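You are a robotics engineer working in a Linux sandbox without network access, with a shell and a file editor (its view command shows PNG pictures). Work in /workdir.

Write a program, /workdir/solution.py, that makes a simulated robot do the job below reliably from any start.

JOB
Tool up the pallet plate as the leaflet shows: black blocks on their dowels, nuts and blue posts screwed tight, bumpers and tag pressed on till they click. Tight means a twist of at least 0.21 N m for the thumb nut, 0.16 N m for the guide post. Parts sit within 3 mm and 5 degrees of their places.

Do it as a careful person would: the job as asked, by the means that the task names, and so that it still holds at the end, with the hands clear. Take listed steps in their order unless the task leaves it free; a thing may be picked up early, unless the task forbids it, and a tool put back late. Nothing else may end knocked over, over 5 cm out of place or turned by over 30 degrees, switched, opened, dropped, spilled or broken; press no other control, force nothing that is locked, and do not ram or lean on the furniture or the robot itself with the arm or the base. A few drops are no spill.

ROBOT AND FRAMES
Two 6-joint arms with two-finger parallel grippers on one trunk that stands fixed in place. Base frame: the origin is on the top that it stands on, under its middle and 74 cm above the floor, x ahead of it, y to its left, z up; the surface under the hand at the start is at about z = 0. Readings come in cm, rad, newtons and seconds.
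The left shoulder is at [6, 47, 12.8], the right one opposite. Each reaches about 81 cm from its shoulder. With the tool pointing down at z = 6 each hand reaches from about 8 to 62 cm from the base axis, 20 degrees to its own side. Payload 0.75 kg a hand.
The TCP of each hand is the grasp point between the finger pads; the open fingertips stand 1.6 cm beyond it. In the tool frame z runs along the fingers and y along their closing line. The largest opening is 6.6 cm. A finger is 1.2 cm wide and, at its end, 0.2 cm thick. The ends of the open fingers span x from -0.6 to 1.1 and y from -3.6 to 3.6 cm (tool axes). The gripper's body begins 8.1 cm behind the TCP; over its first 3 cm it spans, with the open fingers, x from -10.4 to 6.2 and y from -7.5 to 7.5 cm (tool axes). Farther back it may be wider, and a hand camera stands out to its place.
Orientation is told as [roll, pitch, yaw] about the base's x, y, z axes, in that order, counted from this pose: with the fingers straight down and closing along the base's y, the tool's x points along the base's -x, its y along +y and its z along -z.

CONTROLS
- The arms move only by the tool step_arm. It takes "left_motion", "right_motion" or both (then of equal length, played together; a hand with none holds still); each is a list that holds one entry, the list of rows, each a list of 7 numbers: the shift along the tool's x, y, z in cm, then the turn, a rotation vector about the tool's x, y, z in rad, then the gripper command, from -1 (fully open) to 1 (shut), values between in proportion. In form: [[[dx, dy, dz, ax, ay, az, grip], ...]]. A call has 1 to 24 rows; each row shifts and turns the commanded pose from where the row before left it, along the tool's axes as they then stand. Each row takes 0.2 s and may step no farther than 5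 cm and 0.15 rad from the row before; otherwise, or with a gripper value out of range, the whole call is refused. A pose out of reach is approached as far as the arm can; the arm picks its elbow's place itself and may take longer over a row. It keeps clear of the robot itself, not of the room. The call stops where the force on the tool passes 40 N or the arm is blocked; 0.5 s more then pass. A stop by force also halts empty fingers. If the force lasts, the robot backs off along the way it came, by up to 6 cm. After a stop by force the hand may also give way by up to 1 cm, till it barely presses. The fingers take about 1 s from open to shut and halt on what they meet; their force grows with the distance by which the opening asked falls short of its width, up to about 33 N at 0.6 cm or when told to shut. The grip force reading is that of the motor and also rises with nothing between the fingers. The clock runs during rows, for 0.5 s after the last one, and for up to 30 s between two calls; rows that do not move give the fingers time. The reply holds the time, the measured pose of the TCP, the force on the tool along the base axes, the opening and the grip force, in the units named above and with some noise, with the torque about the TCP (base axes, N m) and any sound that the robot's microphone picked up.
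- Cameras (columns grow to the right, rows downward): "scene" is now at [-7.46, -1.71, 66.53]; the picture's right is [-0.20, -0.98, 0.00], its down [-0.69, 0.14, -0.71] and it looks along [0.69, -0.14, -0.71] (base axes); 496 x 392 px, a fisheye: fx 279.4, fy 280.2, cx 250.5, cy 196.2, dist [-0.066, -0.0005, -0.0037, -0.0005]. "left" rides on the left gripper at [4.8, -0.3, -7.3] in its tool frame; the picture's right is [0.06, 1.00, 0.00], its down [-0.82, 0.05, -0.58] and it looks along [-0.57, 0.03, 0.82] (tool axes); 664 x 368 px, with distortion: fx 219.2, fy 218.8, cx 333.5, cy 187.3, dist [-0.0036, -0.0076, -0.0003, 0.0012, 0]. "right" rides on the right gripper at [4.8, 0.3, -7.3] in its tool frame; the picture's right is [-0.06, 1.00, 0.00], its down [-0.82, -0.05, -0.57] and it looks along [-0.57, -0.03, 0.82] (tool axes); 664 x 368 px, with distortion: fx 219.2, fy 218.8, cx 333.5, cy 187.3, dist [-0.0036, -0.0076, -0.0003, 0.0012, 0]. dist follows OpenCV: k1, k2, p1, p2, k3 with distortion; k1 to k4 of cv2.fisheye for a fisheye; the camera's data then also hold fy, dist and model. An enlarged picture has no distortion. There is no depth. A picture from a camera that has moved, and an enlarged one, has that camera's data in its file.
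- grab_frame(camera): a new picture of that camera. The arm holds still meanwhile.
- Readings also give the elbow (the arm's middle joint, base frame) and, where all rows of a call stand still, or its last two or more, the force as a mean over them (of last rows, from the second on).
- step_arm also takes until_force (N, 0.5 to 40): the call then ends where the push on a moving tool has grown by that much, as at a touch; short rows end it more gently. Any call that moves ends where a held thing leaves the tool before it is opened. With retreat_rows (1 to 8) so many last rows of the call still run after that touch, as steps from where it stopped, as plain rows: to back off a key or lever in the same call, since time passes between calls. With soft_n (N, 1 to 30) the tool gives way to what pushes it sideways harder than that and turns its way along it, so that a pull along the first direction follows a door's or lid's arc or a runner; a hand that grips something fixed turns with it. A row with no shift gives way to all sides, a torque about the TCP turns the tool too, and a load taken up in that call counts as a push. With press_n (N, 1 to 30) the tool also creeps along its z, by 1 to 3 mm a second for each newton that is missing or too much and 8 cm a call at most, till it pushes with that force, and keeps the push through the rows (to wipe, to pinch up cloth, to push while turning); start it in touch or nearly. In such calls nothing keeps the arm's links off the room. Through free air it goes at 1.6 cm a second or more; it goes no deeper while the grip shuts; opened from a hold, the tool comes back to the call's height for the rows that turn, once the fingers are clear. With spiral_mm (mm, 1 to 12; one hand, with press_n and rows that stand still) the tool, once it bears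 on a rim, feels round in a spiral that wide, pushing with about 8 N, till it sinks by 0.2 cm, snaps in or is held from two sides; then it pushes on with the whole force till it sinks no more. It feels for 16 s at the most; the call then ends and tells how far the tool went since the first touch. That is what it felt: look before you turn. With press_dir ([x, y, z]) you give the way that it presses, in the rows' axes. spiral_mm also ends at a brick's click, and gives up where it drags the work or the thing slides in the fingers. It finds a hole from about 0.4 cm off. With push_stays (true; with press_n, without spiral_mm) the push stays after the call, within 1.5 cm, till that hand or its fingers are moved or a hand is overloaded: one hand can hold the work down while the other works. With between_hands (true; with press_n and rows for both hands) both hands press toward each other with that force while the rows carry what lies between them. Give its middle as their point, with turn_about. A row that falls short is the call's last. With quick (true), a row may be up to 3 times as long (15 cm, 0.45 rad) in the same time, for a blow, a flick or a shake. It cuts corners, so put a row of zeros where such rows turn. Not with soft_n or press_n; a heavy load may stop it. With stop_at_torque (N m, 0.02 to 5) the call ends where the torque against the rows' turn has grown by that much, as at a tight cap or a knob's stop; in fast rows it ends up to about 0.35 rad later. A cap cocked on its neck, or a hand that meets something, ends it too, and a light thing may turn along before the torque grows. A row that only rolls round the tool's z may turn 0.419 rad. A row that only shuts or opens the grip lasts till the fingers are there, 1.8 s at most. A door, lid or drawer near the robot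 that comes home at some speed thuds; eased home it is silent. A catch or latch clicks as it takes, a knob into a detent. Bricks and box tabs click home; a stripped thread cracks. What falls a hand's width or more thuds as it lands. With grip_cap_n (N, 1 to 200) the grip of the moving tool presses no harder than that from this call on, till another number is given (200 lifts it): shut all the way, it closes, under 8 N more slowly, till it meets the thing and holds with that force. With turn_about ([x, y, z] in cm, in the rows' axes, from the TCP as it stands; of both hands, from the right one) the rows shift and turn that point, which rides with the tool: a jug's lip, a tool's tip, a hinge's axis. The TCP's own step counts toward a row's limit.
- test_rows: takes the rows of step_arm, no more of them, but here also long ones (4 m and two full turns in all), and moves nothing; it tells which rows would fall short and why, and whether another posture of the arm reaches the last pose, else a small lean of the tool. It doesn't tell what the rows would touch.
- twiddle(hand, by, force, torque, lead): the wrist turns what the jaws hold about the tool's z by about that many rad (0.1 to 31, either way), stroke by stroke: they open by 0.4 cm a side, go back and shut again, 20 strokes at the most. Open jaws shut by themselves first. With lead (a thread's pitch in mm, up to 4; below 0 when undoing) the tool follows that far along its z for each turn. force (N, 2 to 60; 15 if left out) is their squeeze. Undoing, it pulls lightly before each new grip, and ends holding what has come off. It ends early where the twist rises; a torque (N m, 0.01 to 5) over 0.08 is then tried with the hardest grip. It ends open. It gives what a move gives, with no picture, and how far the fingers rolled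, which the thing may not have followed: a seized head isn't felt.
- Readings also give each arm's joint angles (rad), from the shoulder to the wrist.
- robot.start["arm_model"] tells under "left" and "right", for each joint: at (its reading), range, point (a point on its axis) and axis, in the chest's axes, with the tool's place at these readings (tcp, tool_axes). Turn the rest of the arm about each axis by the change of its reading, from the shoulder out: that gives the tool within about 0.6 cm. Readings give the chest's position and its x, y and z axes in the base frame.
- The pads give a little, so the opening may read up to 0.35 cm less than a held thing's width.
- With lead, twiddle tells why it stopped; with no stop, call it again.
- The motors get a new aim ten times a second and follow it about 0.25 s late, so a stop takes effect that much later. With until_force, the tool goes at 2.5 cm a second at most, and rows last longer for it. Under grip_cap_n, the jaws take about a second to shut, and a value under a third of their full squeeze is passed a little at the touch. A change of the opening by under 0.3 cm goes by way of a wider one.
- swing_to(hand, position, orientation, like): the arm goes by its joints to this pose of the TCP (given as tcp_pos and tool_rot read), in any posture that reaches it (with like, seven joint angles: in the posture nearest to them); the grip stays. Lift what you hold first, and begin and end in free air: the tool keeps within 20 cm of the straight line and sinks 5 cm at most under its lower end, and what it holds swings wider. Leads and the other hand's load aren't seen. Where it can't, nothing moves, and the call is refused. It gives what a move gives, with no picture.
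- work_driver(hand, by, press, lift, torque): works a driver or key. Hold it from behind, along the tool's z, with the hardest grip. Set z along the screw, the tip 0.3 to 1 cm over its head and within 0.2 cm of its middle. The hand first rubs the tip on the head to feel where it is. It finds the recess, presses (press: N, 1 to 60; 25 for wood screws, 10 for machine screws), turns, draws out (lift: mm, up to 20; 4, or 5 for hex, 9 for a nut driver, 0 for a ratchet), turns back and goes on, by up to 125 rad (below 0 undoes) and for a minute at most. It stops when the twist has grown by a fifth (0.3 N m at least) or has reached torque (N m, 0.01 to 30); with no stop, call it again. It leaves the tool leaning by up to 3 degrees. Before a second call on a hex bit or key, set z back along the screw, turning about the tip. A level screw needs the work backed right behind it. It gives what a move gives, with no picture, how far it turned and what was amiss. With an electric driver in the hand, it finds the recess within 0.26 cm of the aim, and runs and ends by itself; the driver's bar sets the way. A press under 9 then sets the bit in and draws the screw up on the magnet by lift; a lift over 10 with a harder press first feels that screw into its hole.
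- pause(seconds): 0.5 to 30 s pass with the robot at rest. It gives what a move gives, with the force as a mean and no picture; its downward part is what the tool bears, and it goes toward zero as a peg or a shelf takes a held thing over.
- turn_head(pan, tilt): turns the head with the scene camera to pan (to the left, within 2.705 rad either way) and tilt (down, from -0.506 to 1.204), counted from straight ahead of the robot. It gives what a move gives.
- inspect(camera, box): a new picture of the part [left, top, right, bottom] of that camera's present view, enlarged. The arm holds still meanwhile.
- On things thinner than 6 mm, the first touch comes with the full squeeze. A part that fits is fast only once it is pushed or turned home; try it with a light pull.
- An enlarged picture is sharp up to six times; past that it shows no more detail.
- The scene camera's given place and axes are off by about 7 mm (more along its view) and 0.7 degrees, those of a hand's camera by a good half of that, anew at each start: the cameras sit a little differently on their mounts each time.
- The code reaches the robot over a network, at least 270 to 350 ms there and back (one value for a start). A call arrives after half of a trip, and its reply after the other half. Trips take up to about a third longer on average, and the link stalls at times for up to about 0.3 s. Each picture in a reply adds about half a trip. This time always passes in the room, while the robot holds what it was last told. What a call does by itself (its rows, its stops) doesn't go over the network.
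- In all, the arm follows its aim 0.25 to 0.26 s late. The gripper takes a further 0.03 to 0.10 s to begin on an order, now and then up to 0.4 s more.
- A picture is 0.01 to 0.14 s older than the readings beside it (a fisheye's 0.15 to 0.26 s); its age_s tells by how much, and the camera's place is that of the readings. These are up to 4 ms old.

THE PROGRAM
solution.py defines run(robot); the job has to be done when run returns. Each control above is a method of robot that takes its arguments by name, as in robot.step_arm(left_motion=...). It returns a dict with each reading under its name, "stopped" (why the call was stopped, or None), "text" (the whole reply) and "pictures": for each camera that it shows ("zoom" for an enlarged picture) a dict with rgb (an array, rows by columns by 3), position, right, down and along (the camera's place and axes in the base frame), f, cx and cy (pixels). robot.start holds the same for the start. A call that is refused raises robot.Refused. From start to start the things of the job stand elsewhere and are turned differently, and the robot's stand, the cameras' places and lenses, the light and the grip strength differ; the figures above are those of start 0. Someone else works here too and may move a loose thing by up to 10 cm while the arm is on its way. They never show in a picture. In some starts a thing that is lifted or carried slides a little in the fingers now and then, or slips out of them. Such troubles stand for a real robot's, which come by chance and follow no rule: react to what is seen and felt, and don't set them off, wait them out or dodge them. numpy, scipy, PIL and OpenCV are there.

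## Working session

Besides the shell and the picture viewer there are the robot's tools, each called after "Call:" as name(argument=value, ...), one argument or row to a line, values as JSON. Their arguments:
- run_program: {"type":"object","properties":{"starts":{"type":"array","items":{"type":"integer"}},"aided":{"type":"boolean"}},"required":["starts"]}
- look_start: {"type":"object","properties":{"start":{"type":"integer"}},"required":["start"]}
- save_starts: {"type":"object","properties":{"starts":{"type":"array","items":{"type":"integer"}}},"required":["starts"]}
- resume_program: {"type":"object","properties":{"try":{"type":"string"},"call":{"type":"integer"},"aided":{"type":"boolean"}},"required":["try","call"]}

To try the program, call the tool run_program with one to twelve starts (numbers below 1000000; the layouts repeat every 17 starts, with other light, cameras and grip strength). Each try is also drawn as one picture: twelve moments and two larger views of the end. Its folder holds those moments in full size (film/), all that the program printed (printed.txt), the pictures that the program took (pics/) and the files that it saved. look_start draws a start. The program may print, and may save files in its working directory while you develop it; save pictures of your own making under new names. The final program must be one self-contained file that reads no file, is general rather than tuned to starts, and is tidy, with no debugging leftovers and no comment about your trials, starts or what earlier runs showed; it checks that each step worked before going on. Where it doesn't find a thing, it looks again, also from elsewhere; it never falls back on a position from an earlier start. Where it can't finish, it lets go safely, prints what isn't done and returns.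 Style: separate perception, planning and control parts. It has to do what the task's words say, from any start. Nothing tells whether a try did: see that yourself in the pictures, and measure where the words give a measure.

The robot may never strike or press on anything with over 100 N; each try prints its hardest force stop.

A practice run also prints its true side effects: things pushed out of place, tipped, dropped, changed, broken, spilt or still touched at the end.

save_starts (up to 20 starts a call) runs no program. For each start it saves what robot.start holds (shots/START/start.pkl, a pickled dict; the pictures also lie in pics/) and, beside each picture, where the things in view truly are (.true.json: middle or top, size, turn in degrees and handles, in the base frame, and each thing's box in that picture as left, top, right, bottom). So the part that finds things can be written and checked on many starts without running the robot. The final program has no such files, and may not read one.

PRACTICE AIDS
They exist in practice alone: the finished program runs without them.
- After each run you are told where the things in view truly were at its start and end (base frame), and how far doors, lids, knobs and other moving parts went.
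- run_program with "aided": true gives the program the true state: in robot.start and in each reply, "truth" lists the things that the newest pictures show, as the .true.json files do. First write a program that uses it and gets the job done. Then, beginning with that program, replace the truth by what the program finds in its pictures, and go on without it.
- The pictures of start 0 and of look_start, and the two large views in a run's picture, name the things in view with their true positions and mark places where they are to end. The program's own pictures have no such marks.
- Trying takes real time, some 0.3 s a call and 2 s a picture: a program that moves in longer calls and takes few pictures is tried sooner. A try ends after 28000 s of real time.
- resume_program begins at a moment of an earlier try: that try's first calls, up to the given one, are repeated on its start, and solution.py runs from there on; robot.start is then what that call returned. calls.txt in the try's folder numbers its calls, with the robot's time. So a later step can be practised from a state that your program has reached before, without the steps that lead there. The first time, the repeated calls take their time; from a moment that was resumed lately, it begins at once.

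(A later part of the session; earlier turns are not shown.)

View /workdir/view/m.png

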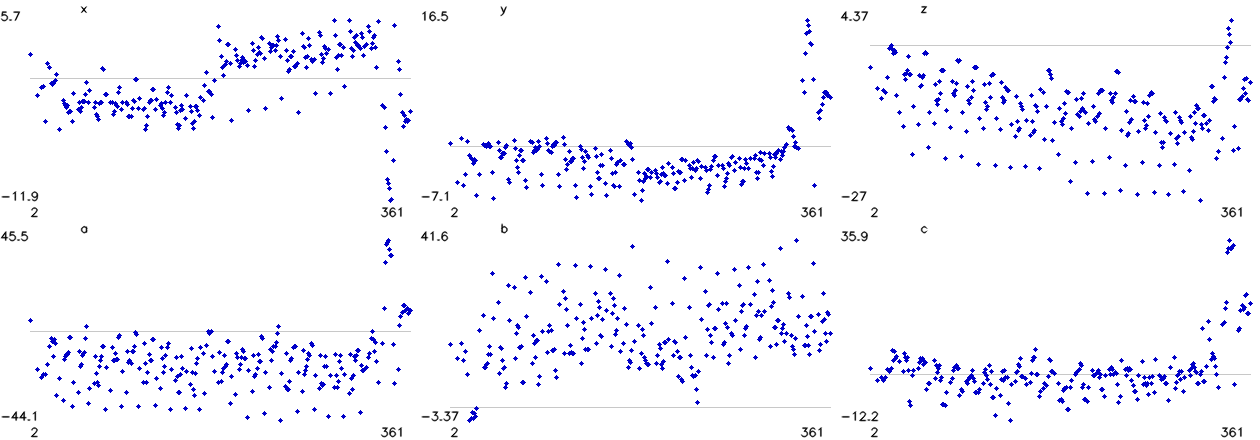

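```bash
cd /workdir; wc -l dev/src/*.py; cat dev/src/00_head.py dev/src/10_geometry.py dev/src/20_shapes.py dev/src/25_world.py
```

```text
   15 dev/src/00_head.py
  234 dev/src/10_geometry.py
   94 dev/src/20_shapes.py
   92 dev/src/25_world.py
  235 dev/src/30_edges.py
   65 dev/src/40_find.py
   58 dev/src/50_kin.py
   54 dev/src/52_calib.py
  117 dev/src/55_plan.py
  208 dev/src/70_arm.py
  191 dev/src/80_job.py
 1363 total
"""Tools up the pallet plate as its leaflet shows.

Lengths are in cm and angles in rad; a pose is a 4 x 4 matrix. The file has five parts:
geometry, the shapes of the things, perception, planning and control, and the job on top of them.
"""
import itertools
from dataclasses import dataclass, field
from functools import cached_property

import cv2
import numpy as np
from scipy.optimize import least_squares
from scipy.spatial.transform import Rotation

cv2.setNumThreads(1)


# ======================================================================================
# Geometry
# ======================================================================================

TOOL_DOWN = np.diag([-1.0, 1.0, -1.0, 1.0])


def pose_of(position=(0, 0, 0), turn=(0, 0, 0)):
    """The pose with this origin and rotation vector."""
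    pose = np.eye(4)
    pose[:3, :3] = cv2.Rodrigues(np.asarray(turn, float))[0]
    pose[:3, 3] = position
    return pose


def upright(x, y, z=0.0, yaw=0.0):
    return pose_of((x, y, z), (0, 0, yaw))


def inverse(pose):
    out = np.eye(4)
    out[:3, :3] = pose[:3, :3].T
    out[:3, 3] = -pose[:3, :3].T @ pose[:3, 3]
    return out


def apply(pose, points):
    return np.asarray(points, float) @ pose[:3, :3].T + pose[:3, 3]


def twist_of(pose):
    """Origin and rotation vector of a pose, as six numbers."""
    return np.r_[pose[:3, 3], Rotation.from_matrix(pose[:3, :3]).as_rotvec()]


def from_twist(twist):
    return pose_of(twist[:3], twist[3:])


def shifted(pose, shift):
    """The pose moved along the axes of the frame that it is given in."""
    return pose_of(shift) @ pose


def raised(pose, height):
    return shifted(pose, (0, 0, height))


def yaw_of(pose):
    return np.arctan2(pose[1, 0], pose[0, 0])


def tilt_of(pose):
    return np.arccos(np.clip(pose[2, 2], -1, 1))


def wrap(angle, period=2 * np.pi):
    return (angle + period / 2) % period - period / 2


def unit(vectors):
    return vectors / np.maximum(np.linalg.norm(vectors, axis=-1, keepdims=True), 1e-9)


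class Solid:
    """A convex body: a rectangle (half sides `core`) widened by the radius that `profile` gives
    for each height. With no core it is a body of revolution. Its contour always shows as an edge;
    `creases` numbers the profile's points whose rings show inside the contour too."""

    def __init__(self, profile, core=(0.0, 0.0), at=(0.0, 0.0), creases=()):
        self.profile = np.array(profile, float)
        self.core = np.array(core, float)
        self.at = np.array(at, float)
        self.creases = creases
        radius, height = self.profile.T
        slopes = unit(np.c_[np.diff(height), -np.diff(radius)])
        self.faces = np.vstack([[0, -1], slopes, [0, 1]])
        self.middle = np.r_[self.at, (height[0] + height[-1]) / 2]
        self.reach = np.hypot(np.hypot(*self.core) + radius.max(), (height[-1] - height[0]) / 2)
        angles = np.arange(16) * np.pi / 8
        ways = np.c_[np.cos(angles), np.sin(angles)]
        planes = [[0, 0, -1, -height[0]], [0, 0, 1, height[-1]]]
        for (r, z), (out, up) in zip(self.profile, slopes):
            offset = out * (np.abs(ways) @ self.core + ways @ self.at + r) + up * z
            planes += np.c_[out * ways, np.full(16, up), offset].tolist()
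        self.planes = np.array(planes)

    def ring(self, radius, spacing):
        """Points around the body at one radius, with their outward directions."""
        count = int(np.clip(np.pi * radius / 2 / spacing, 2, 12))
        points, ways = [], []
        for quarter in range(4):
            angles = (quarter + (np.arange(count) + 0.5) / count) * np.pi / 2
            way = np.c_[np.cos(angles), np.sin(angles)]
            points.append(np.sign(way) * self.core + radius * way)
            ways.append(way)
            out = np.round([np.cos(quarter * np.pi / 2), np.sin(quarter * np.pi / 2)])
            side = np.array([-out[1], out[0]])
            half = np.abs(side) @ self.core
            steps = min(int(2 * half / spacing), 40)
            along = ((np.arange(steps) + 0.5) / max(steps, 1) * 2 - 1) * half
            points.append(out * (self.core + radius) + along[:, None] * side)
            ways.append(np.tile(out, (steps, 1)))
        return np.vstack(points) + self.at, np.vstack(ways)

    def outline(self, eye, spacing):
        """Points on the edges that an eye sees, with the edges' directions."""
        points, tangents = [], []
        for index, (radius, height) in enumerate(self.profile):
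            flat, ways = self.ring(radius, spacing)
            ring = np.c_[flat, np.full(len(flat), height)]
            sight = eye - ring
            level = np.sum(sight[:, :2] * ways, axis=1)
            facing = [out * level + up * sight[:, 2] > 0 for out, up in self.faces[index:index + 2]]
            seen = facing[0] | facing[1] if index in self.creases else facing[0] ^ facing[1]
            points.append(ring[seen])
            tangents.append(np.c_[-ways[:, 1], ways[:, 0], np.zeros(len(ways))][seen])
        angles = np.linspace(0, 2 * np.pi, 181) + 0.01
        ways = np.c_[np.cos(angles), np.sin(angles)]
        corners = np.sign(ways) * self.core + self.at
        for low, high, (out, up) in zip(self.profile, self.profile[1:], self.faces[1:]):
            steps = min(int(np.hypot(*(high - low)) / spacing), 30)
            facing = out * (np.sum((eye[:2] - corners) * ways, axis=1) - low[0]) + up * (eye[2] - low[1])
            for k in np.flatnonzero(facing[1:] * facing[:-1] < 0) if steps else ():
                start, end = (np.r_[corners[k] + r * ways[k], z] for r, z in (low, high))
                points.append(start + ((np.arange(steps) + 0.5) / steps)[:, None] * (end - start))
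                tangents.append(np.tile(unit(end - start), (steps, 1)))
        return np.vstack(points), np.vstack(tangents)

    def hides(self, eye, points, margin):
        """Which points lie behind the body, grown by the margin."""
        hidden = np.zeros(len(points), bool)
        rays = points - eye
        share = np.clip(rays @ (self.middle - eye) / np.sum(rays * rays, axis=1), 0, 1)
        near = np.linalg.norm(eye + share[:, None] * rays - self.middle, axis=1) < self.reach + margin + 0.1
        if near.any():
            room = self.planes[:, 3] + margin - self.planes[:, :3] @ eye
            rate = rays[near] @ self.planes[:, :3].T
            limit = room / np.where(np.abs(rate) < 1e-9, 1e-9, rate)
            enter = np.where(rate < 0, limit, 0).max(axis=1)
            leave = np.where(rate >= 0, limit, 1).min(axis=1)
            hidden[near] = enter < np.minimum(leave, 1)
        return hidden

    def distance(self, points):
        """About how far points lie outside the body."""
        flat = np.maximum(np.abs(points[:, :2] - self.at) - self.core, 0)
        side = np.linalg.norm(flat, axis=1) - self.profile[:, 0].max()
        end = np.abs(points[:, 2] - self.middle[2]) - (self.profile[-1, 1] - self.middle[2])
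        return np.hypot(np.maximum(side, 0), np.maximum(end, 0)) + np.minimum(np.maximum(side, end), 0)

    def corners(self):
        rings = [np.c_[flat, np.full(len(flat), z)]
                 for r, z in self.profile for flat in [self.ring(r, max(r / 3, self.core.max() / 2))[0]]]
        return np.vstack(rings)


class Shape:
    """Convex solids, and flat marks on top of them such as the rims of holes."""

    def __init__(self, solids, marks=()):
        self.solids = list(solids)
        self.marks = list(marks)
        self.hull = np.vstack([solid.corners() for solid in self.solids or self.marks])
        self.height = self.hull[:, 2].max()
        self.radius = np.linalg.norm(self.hull[:, :2], axis=1).max()

    @cached_property
    def cloud(self):
        """Points all over the surface."""
        spacing = max(0.7, self.radius / 10, self.height / 14)
        axes = [np.linspace(low, high, int((high - low) / spacing) + 2)
                for low, high in zip(self.hull.min(axis=0), self.hull.max(axis=0))]
        grid = np.stack(np.meshgrid(*axes), axis=-1).reshape(-1, 3)
        depth = self.distance(grid)
        points = np.vstack([self.hull, grid[(depth < 0.05) & (depth > -spacing / 2)]])
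        return points[np.unique(np.round(points / spacing / 0.7), axis=0, return_index=True)[1]]

    def outline(self, eye, focal, pixels):
        """Visible edge points about so many pixels apart, their directions, and their owners."""
        points, tangents, owners = [], [], []
        for index, piece in enumerate(self.solids + self.marks):
            spacing = pixels * np.linalg.norm(eye - piece.middle) / focal
            if index >= len(self.solids) and eye[2] < piece.middle[2]:
                continue
            piece_points, piece_tangents = piece.outline(eye, spacing)
            points.append(piece_points)
            tangents.append(piece_tangents)
            owners.append(np.full(len(piece_points), index))
        points, tangents, owners = np.vstack(points), np.vstack(tangents), np.concatenate(owners)
        seen = np.ones(len(points), bool)
        for index, solid in enumerate(self.solids):
            seen &= (owners == index) | ~solid.hides(eye, points, -0.02)
        return points[seen], tangents[seen], owners[seen]

    def hides(self, eye, points, margin):
        return np.any([solid.hides(eye, points, margin) for solid in self.solids], axis=0)

    def distance(self, points):
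        return np.min([solid.distance(points) for solid in self.solids], axis=0)


class Group:
    """Shapes that stand fixed to one another, each with its pose."""

    def __init__(self, members):
        self.members = members

    def outline(self, eye, focal, pixels):
        points, tangents, owners = [], [], []
        for index, (shape, pose) in enumerate(self.members):
            own_points, own_tangents, _ = shape.outline(apply(inverse(pose), eye), focal, pixels)
            own_points = apply(pose, own_points)
            seen = ~hidden(eye, own_points, self.members[:index] + self.members[index + 1:])
            points.append(own_points[seen])
            tangents.append(own_tangents[seen] @ pose[:3, :3].T)
            owners.append(np.full(seen.sum(), index))
        return np.vstack(points), np.vstack(tangents), np.concatenate(owners)


def hidden(eye, points, shapes):
    """Which points lie behind any of these shapes, each given with its pose."""
    covered = np.zeros(len(points), bool)
    for shape, pose in shapes:
        back = inverse(pose)
        covered |= shape.hides(apply(back, eye), apply(back, points), 0.03)
    return covered


def mark(x, y, z, radius, core=(0, 0)):
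    """A flat outline on a top face."""
    return Solid([(radius, z - 1e-3), (radius, z)], core, (x, y))


# ======================================================================================
# The things of the job. A part's origin is the middle of its foot; the plate's is the middle of
# its top face, with its label toward -x.
# ======================================================================================

def box(length, width, height, rounding, **more):
    return Solid([(rounding, 0), (rounding, height)], (length / 2 - rounding, width / 2 - rounding), **more)


def capped(radius, height, bevel_width, bevel_height):
    profile = [(radius, 0), (radius, height - bevel_height), (radius - bevel_width, height)]
    return Shape([Solid(profile, creases=[1, 2])])


def peg(x, y, radius, height, tip, taper):
    return Solid([(radius, 0), (radius, height - taper), (tip, height)], at=(x, y))


def stud(x, y, height):
    return Solid([(0.4, 0), (0.4, height - 0.08), (0.32, height)], at=(x, y), creases=[2])


def nest_bar(length, dowel_hole, pin_hole):
    holes = [mark(0, 0, 2.2, 0.46), mark(dowel_hole, 0, 2.2, 0.33), mark(-pin_hole, 0, 2.2, 0.43)]
    return Shape([box(length, 4.4, 2.2, 0.5, creases=[1])], holes)


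PLATE_TOP = 1.2
CORNERS = [(x, y) for y in (17.51, -17.51) for x in (8.45, -8.45)]
TAG_PEG = (-7.945, 0.26)
LONG_STUD, SHORT_STUD = (0, 12.27), (0, 4.8)
POST_STUDS = [(3.32, -3.56), (-3.32, -3.56)]
LOW_BLOCKS = [(7.636, -10.595), (-7.636, -10.595)]
TALL_BLOCK = (0, -12.6)

PLATE = Shape(
    [peg(x, y, 0.4, 1.18, 0.28, 0.34) for x, y in CORNERS]
    + [peg(*TAG_PEG, 0.4, 0.69, 0.28, 0.29), stud(*LONG_STUD, 3.46), stud(*SHORT_STUD, 3.46)]
    + [peg(5.05, 12.27, 0.305, 1.39, 0.2, 0.25), peg(-4.02, 4.8, 0.305, 1.39, 0.2, 0.25)]
    + [stud(x, y, 1.35) for x, y in POST_STUDS]
    + [peg(x, y + side * 1.305, 0.305, 1.02, 0.2, 0.24) for x, y in LOW_BLOCKS for side in (1, -1)]
    + [peg(side * 1.91, TALL_BLOCK[1], 0.305, 1.02, 0.2, 0.24) for side in (1, -1)],
    [mark(0, 17.35, 0.05, 0.51), mark(0, -17.35, 0.05, 0.51), mark(-8.965, 10.035, 0.01, 0.02, (0.695, 3.515))])

SHAPES = {
    "tag": capped(1.5, 1.2, 0.15, 0.15),
    "bumper": capped(1.0, 2.0, 0.3, 0.38),
    "long bar": nest_bar(14.8, 5.05, 5.55),
    "short bar": nest_bar(11.6, 4.02, 4.4),
    "nut": Shape([Solid([(1.38, 0.55), (1.38, 1.34), (1.26, 1.5)], creases=[2])], [mark(0, 0, 1.5, 0.49)]),
    "pin": Shape([Solid([(0.3, 0), (0.4, 0.2), (0.4, 1.4)]), Solid([(0.75, 1.4), (0.75, 2.4), (0.65, 2.5)]),
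                  Solid([(0.4, 2.5), (0.4, 3.76), (0.19, 4.4)])]),
    "low block": Shape([box(4.8, 2.4, 3.6, 0.3)], [mark(side * 1.31, 0, 3.6, 0.33) for side in (1, -1)]),
    "tall block": Shape([Solid([(0.4, 0), (0.4, 8.68), (0.2, 9.35), (-0.2, 9.6)], (3.2, 1.4))],
                        [mark(side * 1.91, 0, 9.6, 0.66) for side in (1, -1)]),
    "post": capped(1.5, 13.7, 0.2, 0.2),
    "holder": Shape([box(4.0, 12.0, 0.8, 0.2)]),
    "plate": Shape([box(20, 38, PLATE_TOP, 0.3)] + [
        Solid(piece.profile + (0, PLATE_TOP), at=piece.at) for piece in PLATE.solids]),
    "leaflet": Shape([box(0.4, 42, 29.7, 0.1)]),
    "arm foot": Shape([Solid([(6.5, 0), (6.5, 17)])]),
    "head pole": Shape([Solid([(5.5, 0), (5.5, 2)]), Solid([(3, 0), (3, 45)])]),
}


class Fingers:
    """The two fingers at an opening, in the tool's frame."""

    FRONT, REAR, BACK = (0.87, 0.02, 1.6), (-0.12, 0.02, 1.6), (0.87, 0.2, 1.6)
    BACK_UP, REAR_UP = (1.415, 1.25, -1.0), (-0.825, 0.15, -1.0)
    WEDGE = [FRONT, REAR, BACK, (-0.13, 0.19, 1.6), (2.1, 2.4, -3.5), (-2.4, 0.4, -5.8), (-2.4, 2.6, -5.8),
             (2.0, 0.3, -5.8), (2.1, 2.6, -5.8)]
    KNUCKLE = [(x, y, z) for x, z in ((2.1, -3.6), (2.85, -4.6), (2.6, -5.8), (2.2, -7.1), (-2.2, -6.0))
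               for y in (0.5, 2.7)]

    def __init__(self, opening):
        self.opening = opening

    def sides(self, points):
        return [(np.array(points) + (0, self.opening / 2, 0)) * (1, side, 1) for side in (1, -1)]

    def outline(self, eye, focal, pixels):
        """The edges of the tips that stand out against the background for the hand's camera."""
        points, tangents = [], []
        for line in ((self.FRONT, self.REAR), (self.BACK, self.BACK_UP), (self.REAR, self.REAR_UP)):
            for start, end in self.sides(line):
                points.append(start + np.linspace(0.08, 0.92, 25)[:, None] * (end - start))
                tangents.append(np.tile(unit(end - start), (25, 1)))
        return np.vstack(points), np.vstack(tangents), np.zeros(150, int)

    def pieces(self):
        return self.sides(self.WEDGE) + self.sides(self.KNUCKLE)


@dataclass(frozen=True)
class Handling:
    """How a kind of part is held and fastened."""
    width: float            # between the fingers
    holds: tuple            # heights of the TCP above the part's foot, the best first
    aside: float            # of the part's axis along the tool's x, where the pads have their middle
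    period: float           # the turn after which the part fits again; 0 if it is round
    entry: float            # height above its seat at which it meets its peg or hole
    fastening: str = "set"  # or "click" or "screw"
    tight: float = 0.0      # the twist that the job asks for, in N m


HANDLING = {
    "tag": Handling(3.0, (1.87,), 0.3, 0, 0.69, "click"),
    "bumper": Handling(2.0, (2.05,), 0.3, 0, 1.18, "click"),
    "long bar": Handling(4.4, (2.1,), 0.2, 2 * np.pi, 3.46),
    "short bar": Handling(4.4, (2.1,), 0.2, 2 * np.pi, 3.46),
    "nut": Handling(2.8, (1.95,), 0.05, 0, 1.26, "screw", 0.21),
    "pin": Handling(1.5, (3.2,), 0.3, 0, 1.4),
    "low block": Handling(2.4, (3.0,), 0.2, np.pi, 1.02),
    "tall block": Handling(3.6, (8.6,), 0.0, np.pi, 1.02),
    "post": Handling(3.0, (10.0, 12.0), 0.05, 0, 1.35, "screw", 0.16),
}

# The leaflet's steps in their order: each part's seat in the plate's frame.
STEPS = (
    [("tag", upright(*TAG_PEG))]
    + [("bumper", upright(*corner)) for corner in CORNERS]
    + [("long bar", upright(*LONG_STUD)), ("short bar", upright(*SHORT_STUD, yaw=np.pi))]
    + [("nut", upright(*LONG_STUD, 2.2)), ("nut", upright(*SHORT_STUD, 2.2))]
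    + [("pin", upright(-5.55, LONG_STUD[1], 0.8)), ("pin", upright(4.4, SHORT_STUD[1], 0.8))]
    + [("low block", upright(*place, yaw=np.pi / 2)) for place in LOW_BLOCKS]
    + [("tall block", upright(*TALL_BLOCK))]
    + [("post", upright(*place)) for place in POST_STUDS])


@dataclass(eq=False)
class Thing:
    kind: str
    pose: np.ndarray
    mounted: bool = False

    @property
    def shape(self):
        return SHAPES[self.kind]

    @property
    def handling(self):
        return HANDLING[self.kind]

    @property
    def place(self):
        return self.pose[:3, 3]


class World:
    """What is known of the bench: the plate's pose, the parts, and the things to stay clear of."""

    def __init__(self):
        self.plate = None
        self.parts = []
        self.fixtures = []

    def others(self, part=None, within=25):
        """Shapes and poses of the parts that may hide some of this one."""
        return [(other.shape, other.pose) for other in self.parts
                if other is not part and (part is None or np.linalg.norm(other.place - part.place) < within)]

    def assembly(self):
        """The plate with all that is mounted on it, in the plate's frame."""
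        return Group([(PLATE, np.eye(4))]
                     + [(part.shape, inverse(self.plate) @ part.pose) for part in self.parts if part.mounted])

    def targets(self, shape, seat):
        """The pegs, or else the holes, that a part meets at its seat: as one shape, and its pose."""
        def met(pieces, pose):
            tops = [(*piece.at, piece.profile[-1, 1]) for piece in pieces]
            spots = apply(inverse(seat) @ pose, tops)
            return [piece for piece, spot in zip(pieces, spots)
                    if spot[2] > 0.3 and shape.distance(np.array([[*spot[:2], 0.7]]))[0] < 0]

        for part in self.parts:
            if part.mounted and part.shape.marks and not met(PLATE.solids, self.plate):
                if holes := met(part.shape.marks, part.pose):
                    return Shape([], holes), part.pose
        return Shape(met(PLATE.solids, self.plate)), self.plate

    def obstacles(self, without=None):
        return np.vstack([apply(thing.pose, thing.shape.cloud)
                          for thing in self.parts + self.fixtures if thing is not without])
```

```bash
cd /workdir; cat dev/src/30_edges.py dev/src/40_find.py
```

```text
# ======================================================================================
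# Perception: pictures, and shapes fitted to their edges
# ======================================================================================

class View:
    """An undistorted picture. `read` is its camera's pose as told, `pose` as believed."""

    def __init__(self, picture):
        self.rgb = picture["rgb"]
        self.focal = picture["f"]
        self.centre = np.array([picture["cx"], picture["cy"]], float)
        self.read = np.eye(4)
        axes = np.c_[picture["right"], picture["down"], picture["along"]]
        self.read[:3, :3] = Rotation.from_matrix(axes).as_matrix()
        self.read[:3, 3] = picture["position"]
        self.pose = self.read.copy()
        self.size = np.array(self.rgb.shape[1::-1])
        self.blind = np.zeros(self.rgb.shape[:2], np.uint8)
        self._slopes = self._streaks = None

    @property
    def eye(self):
        return self.pose[:3, 3]

    @property
    def slopes(self):
        """The colours' slopes along columns and rows, with the dark tones stretched."""
        if self._slopes is None:
            image = cv2.GaussianBlur(np.sqrt(self.rgb.astype(np.float32) + 12) * 22, (0, 0), 0.6)
            self._slopes = [cv2.Scharr(image, -1, *order, scale=1 / 32) for order in ((1, 0), (0, 1))]
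        return self._slopes

    @property
    def streaks(self):
        """For eight directions of its normal, how clearly an edge passes near each pixel."""
        if self._streaks is None:
            by_column, by_row = self.slopes
            xx, xy, yy = (np.mean(a * b, axis=2) for a, b in
                          ((by_column, by_column), (by_column, by_row), (by_row, by_row)))
            across = [np.sqrt(np.maximum(c * c * xx + 2 * c * s * xy + s * s * yy, 0))
                      for c, s in ((np.cos(a), np.sin(a)) for a in np.arange(8, dtype=np.float32) * np.pi / 8)]
            self._streaks = np.empty((8, *xx.shape), np.float32)
            for k in range(8):
                clean = np.maximum(across[k] - 1.2 * across[(k + 4) % 8], 0) ** 2
                self._streaks[k] = cv2.GaussianBlur(clean / (clean + 3.5 ** 2), (0, 0), 0.8)
            self._streaks -= 0.7 * cv2.blur(self._streaks.mean(axis=0), (15, 15))
            self._streaks[:, self.blind > 0] = 0
        return self._streaks

    def project(self, points):
        local = apply(inverse(self.pose), points)
        return self.focal * local[..., :2] / np.maximum(local[..., 2:], 0.1) + self.centre

    def rays(self, pixels):
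        flat = (np.asarray(pixels, float) - self.centre) / self.focal
        return np.concatenate([flat, np.ones_like(flat[..., :1])], axis=-1) @ self.pose[:3, :3].T

    def on_level(self, pixels, height):
        rays = self.rays(pixels)
        return self.eye + rays * (height - self.eye[2]) / np.minimum(rays[..., 2:], -1e-3)

    def sees(self, pixels, border=3):
        inside = np.all((pixels >= border) & (pixels < self.size - 1 - border), axis=-1)
        column, row = np.moveaxis(np.clip(np.round(pixels), 0, self.size - 1).astype(int), -1, 0)
        return inside & (self.blind[row, column] == 0)


def sample(image, pixels):
    """The image's values at a two-dimensional array of places."""
    return cv2.remap(image, pixels.astype(np.float32), None, cv2.INTER_LINEAR, borderMode=cv2.BORDER_REPLICATE)


class Edges:
    """A shape's visible outline in a view, with the picture's edges that lie near each point of it."""

    SPACING = 2.5
    FAINT = 2.5

    def __init__(self, view, shape, pose, others, reach):
        self.view = view
        points, tangents, owners = shape.outline(apply(inverse(pose), view.eye), view.focal, self.SPACING)
        world = apply(pose, points)
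        pixels = view.project(world)
        seen = view.sees(pixels)
        seen[seen] = ~hidden(view.eye, world[seen], others)
        self.points, self.owners, self.pixels = points[seen], owners[seen], pixels[seen]
        along = unit(view.project(apply(pose, self.points + 0.01 * tangents[seen])) - self.pixels)
        self.normals = np.c_[-along[:, 1], along[:, 0]]
        steps = np.arange(-reach - 1, reach + 2.0)
        self.offsets = np.zeros((len(self.points), len(steps) - 2))
        self.strengths = np.zeros_like(self.offsets)
        if len(self.points):
            self._search(steps, along)

    def _search(self, steps, along):
        places = self.pixels[:, None] + steps[:, None] * self.normals[:, None]
        by_column, by_row = (sample(slope, places) for slope in self.view.slopes)
        across, aside = (np.linalg.norm(by_column * way[:, None, :1] + by_row * way[:, None, 1:], axis=2) / 3 ** 0.5
                         for way in (self.normals, along))
        before, here, after = across[:, :-2], across[:, 1:-1], across[:, 2:]
        peak = (here > before) & (here >= after) & self.view.sees(places[:, 1:-1], 0)
        self.offsets = steps[1:-1] + 0.5 * (before - after) / np.minimum(before - 2 * here + after, -1e-6)
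        clean = np.maximum(here - 1.2 * aside[:, 1:-1], 0)
        self.strengths = peak * clean ** 2 / (clean ** 2 + self.FAINT ** 2)

    def match(self, pose, blur):
        """For each point, with the shape at this pose: how far the edge lies off it, and how surely."""
        moved = np.sum((self.view.project(apply(pose, self.points)) - self.pixels) * self.normals, axis=1)
        gaps = np.clip(self.offsets - moved[:, None], -99, 99)
        weights = self.strengths * np.exp(-0.5 * (gaps / blur) ** 2)
        total = weights.sum(axis=1)
        return np.sum(weights * gaps, axis=1) / np.maximum(total, 1e-9), total / (total + 0.3), weights.max(axis=1)

    def rates(self, pose, pivot):
        """How the points move along their normals with a twist of the shape about the pivot."""
        world = apply(pose, self.points)
        local = apply(inverse(self.view.pose), world)
        depth = np.maximum(local[:, 2:], 0.1)
        push = np.c_[self.normals, -np.sum(self.normals * local[:, :2] / depth, axis=1)] * self.view.focal / depth
        push = push @ self.view.pose[:3, :3].T @ pivot[:3, :3]
        return np.c_[push, np.cross(apply(inverse(pivot), world), push)]


@dataclass
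class Fit:
    pose: np.ndarray
    score: float
    count: int
    information: np.ndarray
    edges: list = field(repr=False)


def fit_shape(views, shape, pose, spread, pivot=None, others=(), reach=6):
    """Moves a shape from `pose` onto the edges of the views. `spread` tells how far it is expected
    to move along and about the pivot's axes, `reach` how many pixels off it may be."""
    pivot = pose if pivot is None else pivot
    local = inverse(pivot) @ pose
    prior = np.diag(1 / np.square(spread))
    twist = np.zeros(6)
    information = np.zeros((6, 6))
    while True:
        edges = [Edges(view, shape, pose, others, int(reach) + 1) for view in views]
        for blur in np.geomspace(max(reach / 2, 0.9), max(reach / 5, 0.7), 6):
            information, pull = np.zeros((6, 6)), np.zeros(6)
            for edge in edges:
                gaps, sureness, _ = edge.match(pose, blur)
                rates = edge.rates(pose, pivot @ from_twist(twist))
                weighted = rates.T * sureness / (2 * blur) ** 2
                information += weighted @ rates
                pull += weighted @ gaps
            step = np.linalg.solve(information + prior, pull - prior @ twist)
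            twist = twist_of(from_twist(twist) @ from_twist(step))
            pose = pivot @ from_twist(twist) @ local
        if reach <= 2:
            break
        reach = max(reach / 2, 2)
    agreement = np.concatenate([edge.match(pose, 0.8)[2] for edge in edges])
    return Fit(pose, agreement.mean() if len(agreement) else 0.0, len(agreement), information, edges)


def slide(view, pixels, normals, reach):
    """How well an outline lies on the view's edges for each shift of up to `reach` pixels."""
    total = np.zeros((2 * reach + 1, 2 * reach + 1), np.float32)
    directions = np.round(np.arctan2(normals[:, 1], normals[:, 0]) * 8 / np.pi).astype(int) % 8
    width, height = view.size
    for (column, row), direction in zip(np.round(pixels).astype(int) - reach, directions):
        left, top = max(column, 0), max(row, 0)
        right, bottom = min(column + len(total), width), min(row + len(total), height)
        if left < right and top < bottom:
            total[top - row:bottom - row, left - column:right - column] += \
                view.streaks[direction, top:bottom, left:right]
    return total / max(len(pixels), 1)


def summits(scores, count, apart=7):
    """The highest local maxima of a map made by `slide`: their shifts and scores."""
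    rows, columns = np.nonzero(scores == cv2.dilate(scores, np.ones((apart, apart))))
    best = np.argsort(-scores[rows, columns])[:count]
    return np.c_[columns, rows][best] - len(scores) // 2, scores[rows, columns][best]


def trace(view, shape, pose):
    """A shape's outline in a view, inside the picture or not: pixels, normals and owners."""
    points, tangents, owners = shape.outline(apply(inverse(pose), view.eye), view.focal, 3)
    pixels = view.project(apply(pose, points))
    along = unit(view.project(apply(pose, points + 0.01 * tangents)) - pixels)
    return pixels, np.c_[-along[:, 1], along[:, 0]], owners


def match_pattern(view, shape, pose, spread, pivot, reach):
    """Poses, best first, at which a shape's many small pieces all lie on something like them."""
    pixels, normals, owners = trace(view, shape, pose)
    pieces = shape.solids + shape.marks
    middles, maps = [], []
    for index in np.unique(owners):
        middle = apply(pose, pieces[index].middle)
        place = view.project(middle)
        if pieces[index].reach < 3 and np.all(np.abs(place - view.size / 2) < view.size / 2 + reach / 2):
            middles.append(middle)
            maps.append(slide(view, pixels[owners == index], normals[owners == index], reach))
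    if len(maps) < 3:
        return []
    middles = np.array(middles)
    places = view.project(middles)

    def moved(twist):
        return view.project(apply(pivot @ from_twist(twist) @ inverse(pivot), middles)) - places

    def rates_at(twist):
        return np.stack([(moved(twist + step) - moved(twist)) / 1e-3 for step in 1e-3 * np.eye(6)], axis=2) * spread

    rates = rates_at(np.zeros(6))
    peaks = [summits(scores, 5) for scores in maps]
    owner = np.concatenate([np.full(len(shifts), k) for k, (shifts, _) in enumerate(peaks)])
    shifts, heights = (np.concatenate(column) for column in zip(*peaks))
    first, second = np.nonzero(owner[:, None] < owner)
    design = np.concatenate([rates[owner[first]], rates[owner[second]]], axis=1)
    gram = design @ design.transpose(0, 2, 1) + 4 * np.eye(4)
    guesses = (design.transpose(0, 2, 1) @ np.linalg.solve(gram, np.c_[shifts[first], shifts[second]][..., None]))[..., 0]
    misses = np.linalg.norm(np.einsum("pak,gk->gpa", rates[owner], guesses) - shifts, axis=2)
    votes = np.sum(heights * np.exp(-0.5 * (misses / 4) ** 2), axis=1) - 0.02 * np.sum(guesses ** 2, axis=1)
    results = []
    for guess in guesses[np.argsort(-votes)[:25]]:
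        for blur in (6, 4, 3, 2):
            gaps = shifts - moved(guess * spread)[owner]
            weights = np.maximum(heights, 0) * np.exp(-0.5 * np.sum(gaps ** 2, axis=1) / blur ** 2)
            design = rates_at(guess * spread)[owner]
            normal = np.einsum("p,pak,pal->kl", weights, design, design) + np.eye(6)
            guess = guess + np.linalg.solve(normal, np.einsum("p,pak,pa->k", weights, design, gaps) - guess)
        if all(np.abs(moved(guess * spread) - moved(other * spread)).max() > 4 for _, other in results):
            results.append((weights.sum() - 0.02 * guess @ guess, guess))
    results.sort(key=lambda result: -result[0])
    return [pivot @ from_twist(guess * spread) @ inverse(pivot) @ pose for _, guess in results[:3]]


# ======================================================================================
# Perception: the plate, the fingers and the parts
# ======================================================================================

def merit(fit):
    return fit.score * fit.count ** 0.25


def find_plate(view, pose, spread, pivot, reach):
    fits = [fit_shape([view], PLATE, guess, spread, pivot, reach=4)
            for guess in match_pattern(view, PLATE, pose, spread, pivot, reach)]
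    return max(fits, key=merit, default=None)


def find_fingers(view, opening):
    """Where the hand's camera truly sits in the tool's frame, by the fingertips that it sees."""
    fingers = Fingers(opening)
    pixels, normals, _ = trace(view, fingers, np.eye(4))
    shifts, _ = summits(slide(view, pixels, normals, int(view.focal * 0.13)), 6, apart=11)
    guesses = [pose_of(view.pose[:3, :3] @ np.r_[shift * 10 / view.focal, depth])
               for shift in shifts for depth in (-0.4, 0.4)]
    spread = np.r_[[0.5] * 3, [1e-3] * 3]
    fit = max((fit_shape([view], fingers, guess, spread, reach=view.focal / 40) for guess in guesses),
              key=lambda fit: fit.score)
    return view.eye - fit.pose[:3, 3], fit.score


def candidates(view, shape, poses, reach, count):
    """The poses, slid level by up to `reach` cm from the given ones, that lie best on the edges."""
    found = []
    for pose in poses:
        middle = apply(pose, (0, 0, 0.7 * shape.height))
        pixels, normals, _ = trace(view, shape, pose)
        scores = slide(view, pixels, normals, int(reach * view.focal / np.linalg.norm(middle - view.eye)) + 1)
        for shift, score in zip(*summits(scores, 2)):
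            found.append((score, shifted(pose, view.on_level(view.project(middle) + shift, middle[2]) - middle)))
    return [pose for _, pose in sorted(found, key=lambda entry: -entry[0])[:count]]


def find_standing(view, part, others, radius):
    """A part that stands upright within `radius` cm of where it is believed to be."""
    is_round = not part.handling.period
    steps = np.arange(-(radius // 1.5), radius // 1.5 + 1) * 1.5
    poses = [shifted(part.pose, (x, y, 0)) @ upright(0, 0, 0, turn) for x in steps for y in steps
             for turn in ([0] if is_round else [-0.08, 0, 0.08])]
    spread = np.r_[0.5, 0.5, 0.15, 0.004, 0.004, 1e-4 if is_round else 0.08]
    fits = [fit_shape([view], part.shape, pose, spread, others=others, reach=view.focal / 60)
            for pose in candidates(view, part.shape, poses, 1.0, 4)]
    return max(fits, key=merit)


def find_held(view, part, tool, others):
    """A part between the fingers: it may have slid along the pads, or turned about their closing line."""
    pivot = tool @ pose_of((0.3, 0, 0.8))
    spread = np.r_[0.3, 0.04, 0.3, 0.008, 0.06, 0.008]
    best = fit_shape([view], part.shape, part.pose, spread, pivot, others, reach=view.focal / 50)
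    return best


def find_assembly(views, world, near, others):
    """The plate as seen from the hand, fitted with most trust in the camera's pose about a place."""
    spread = np.r_[[0.2] * 3, [0.005] * 3]
    return fit_shape(views, world.assembly(), world.plate, spread, pose_of(near), others, reach=views[0].focal / 50)
```

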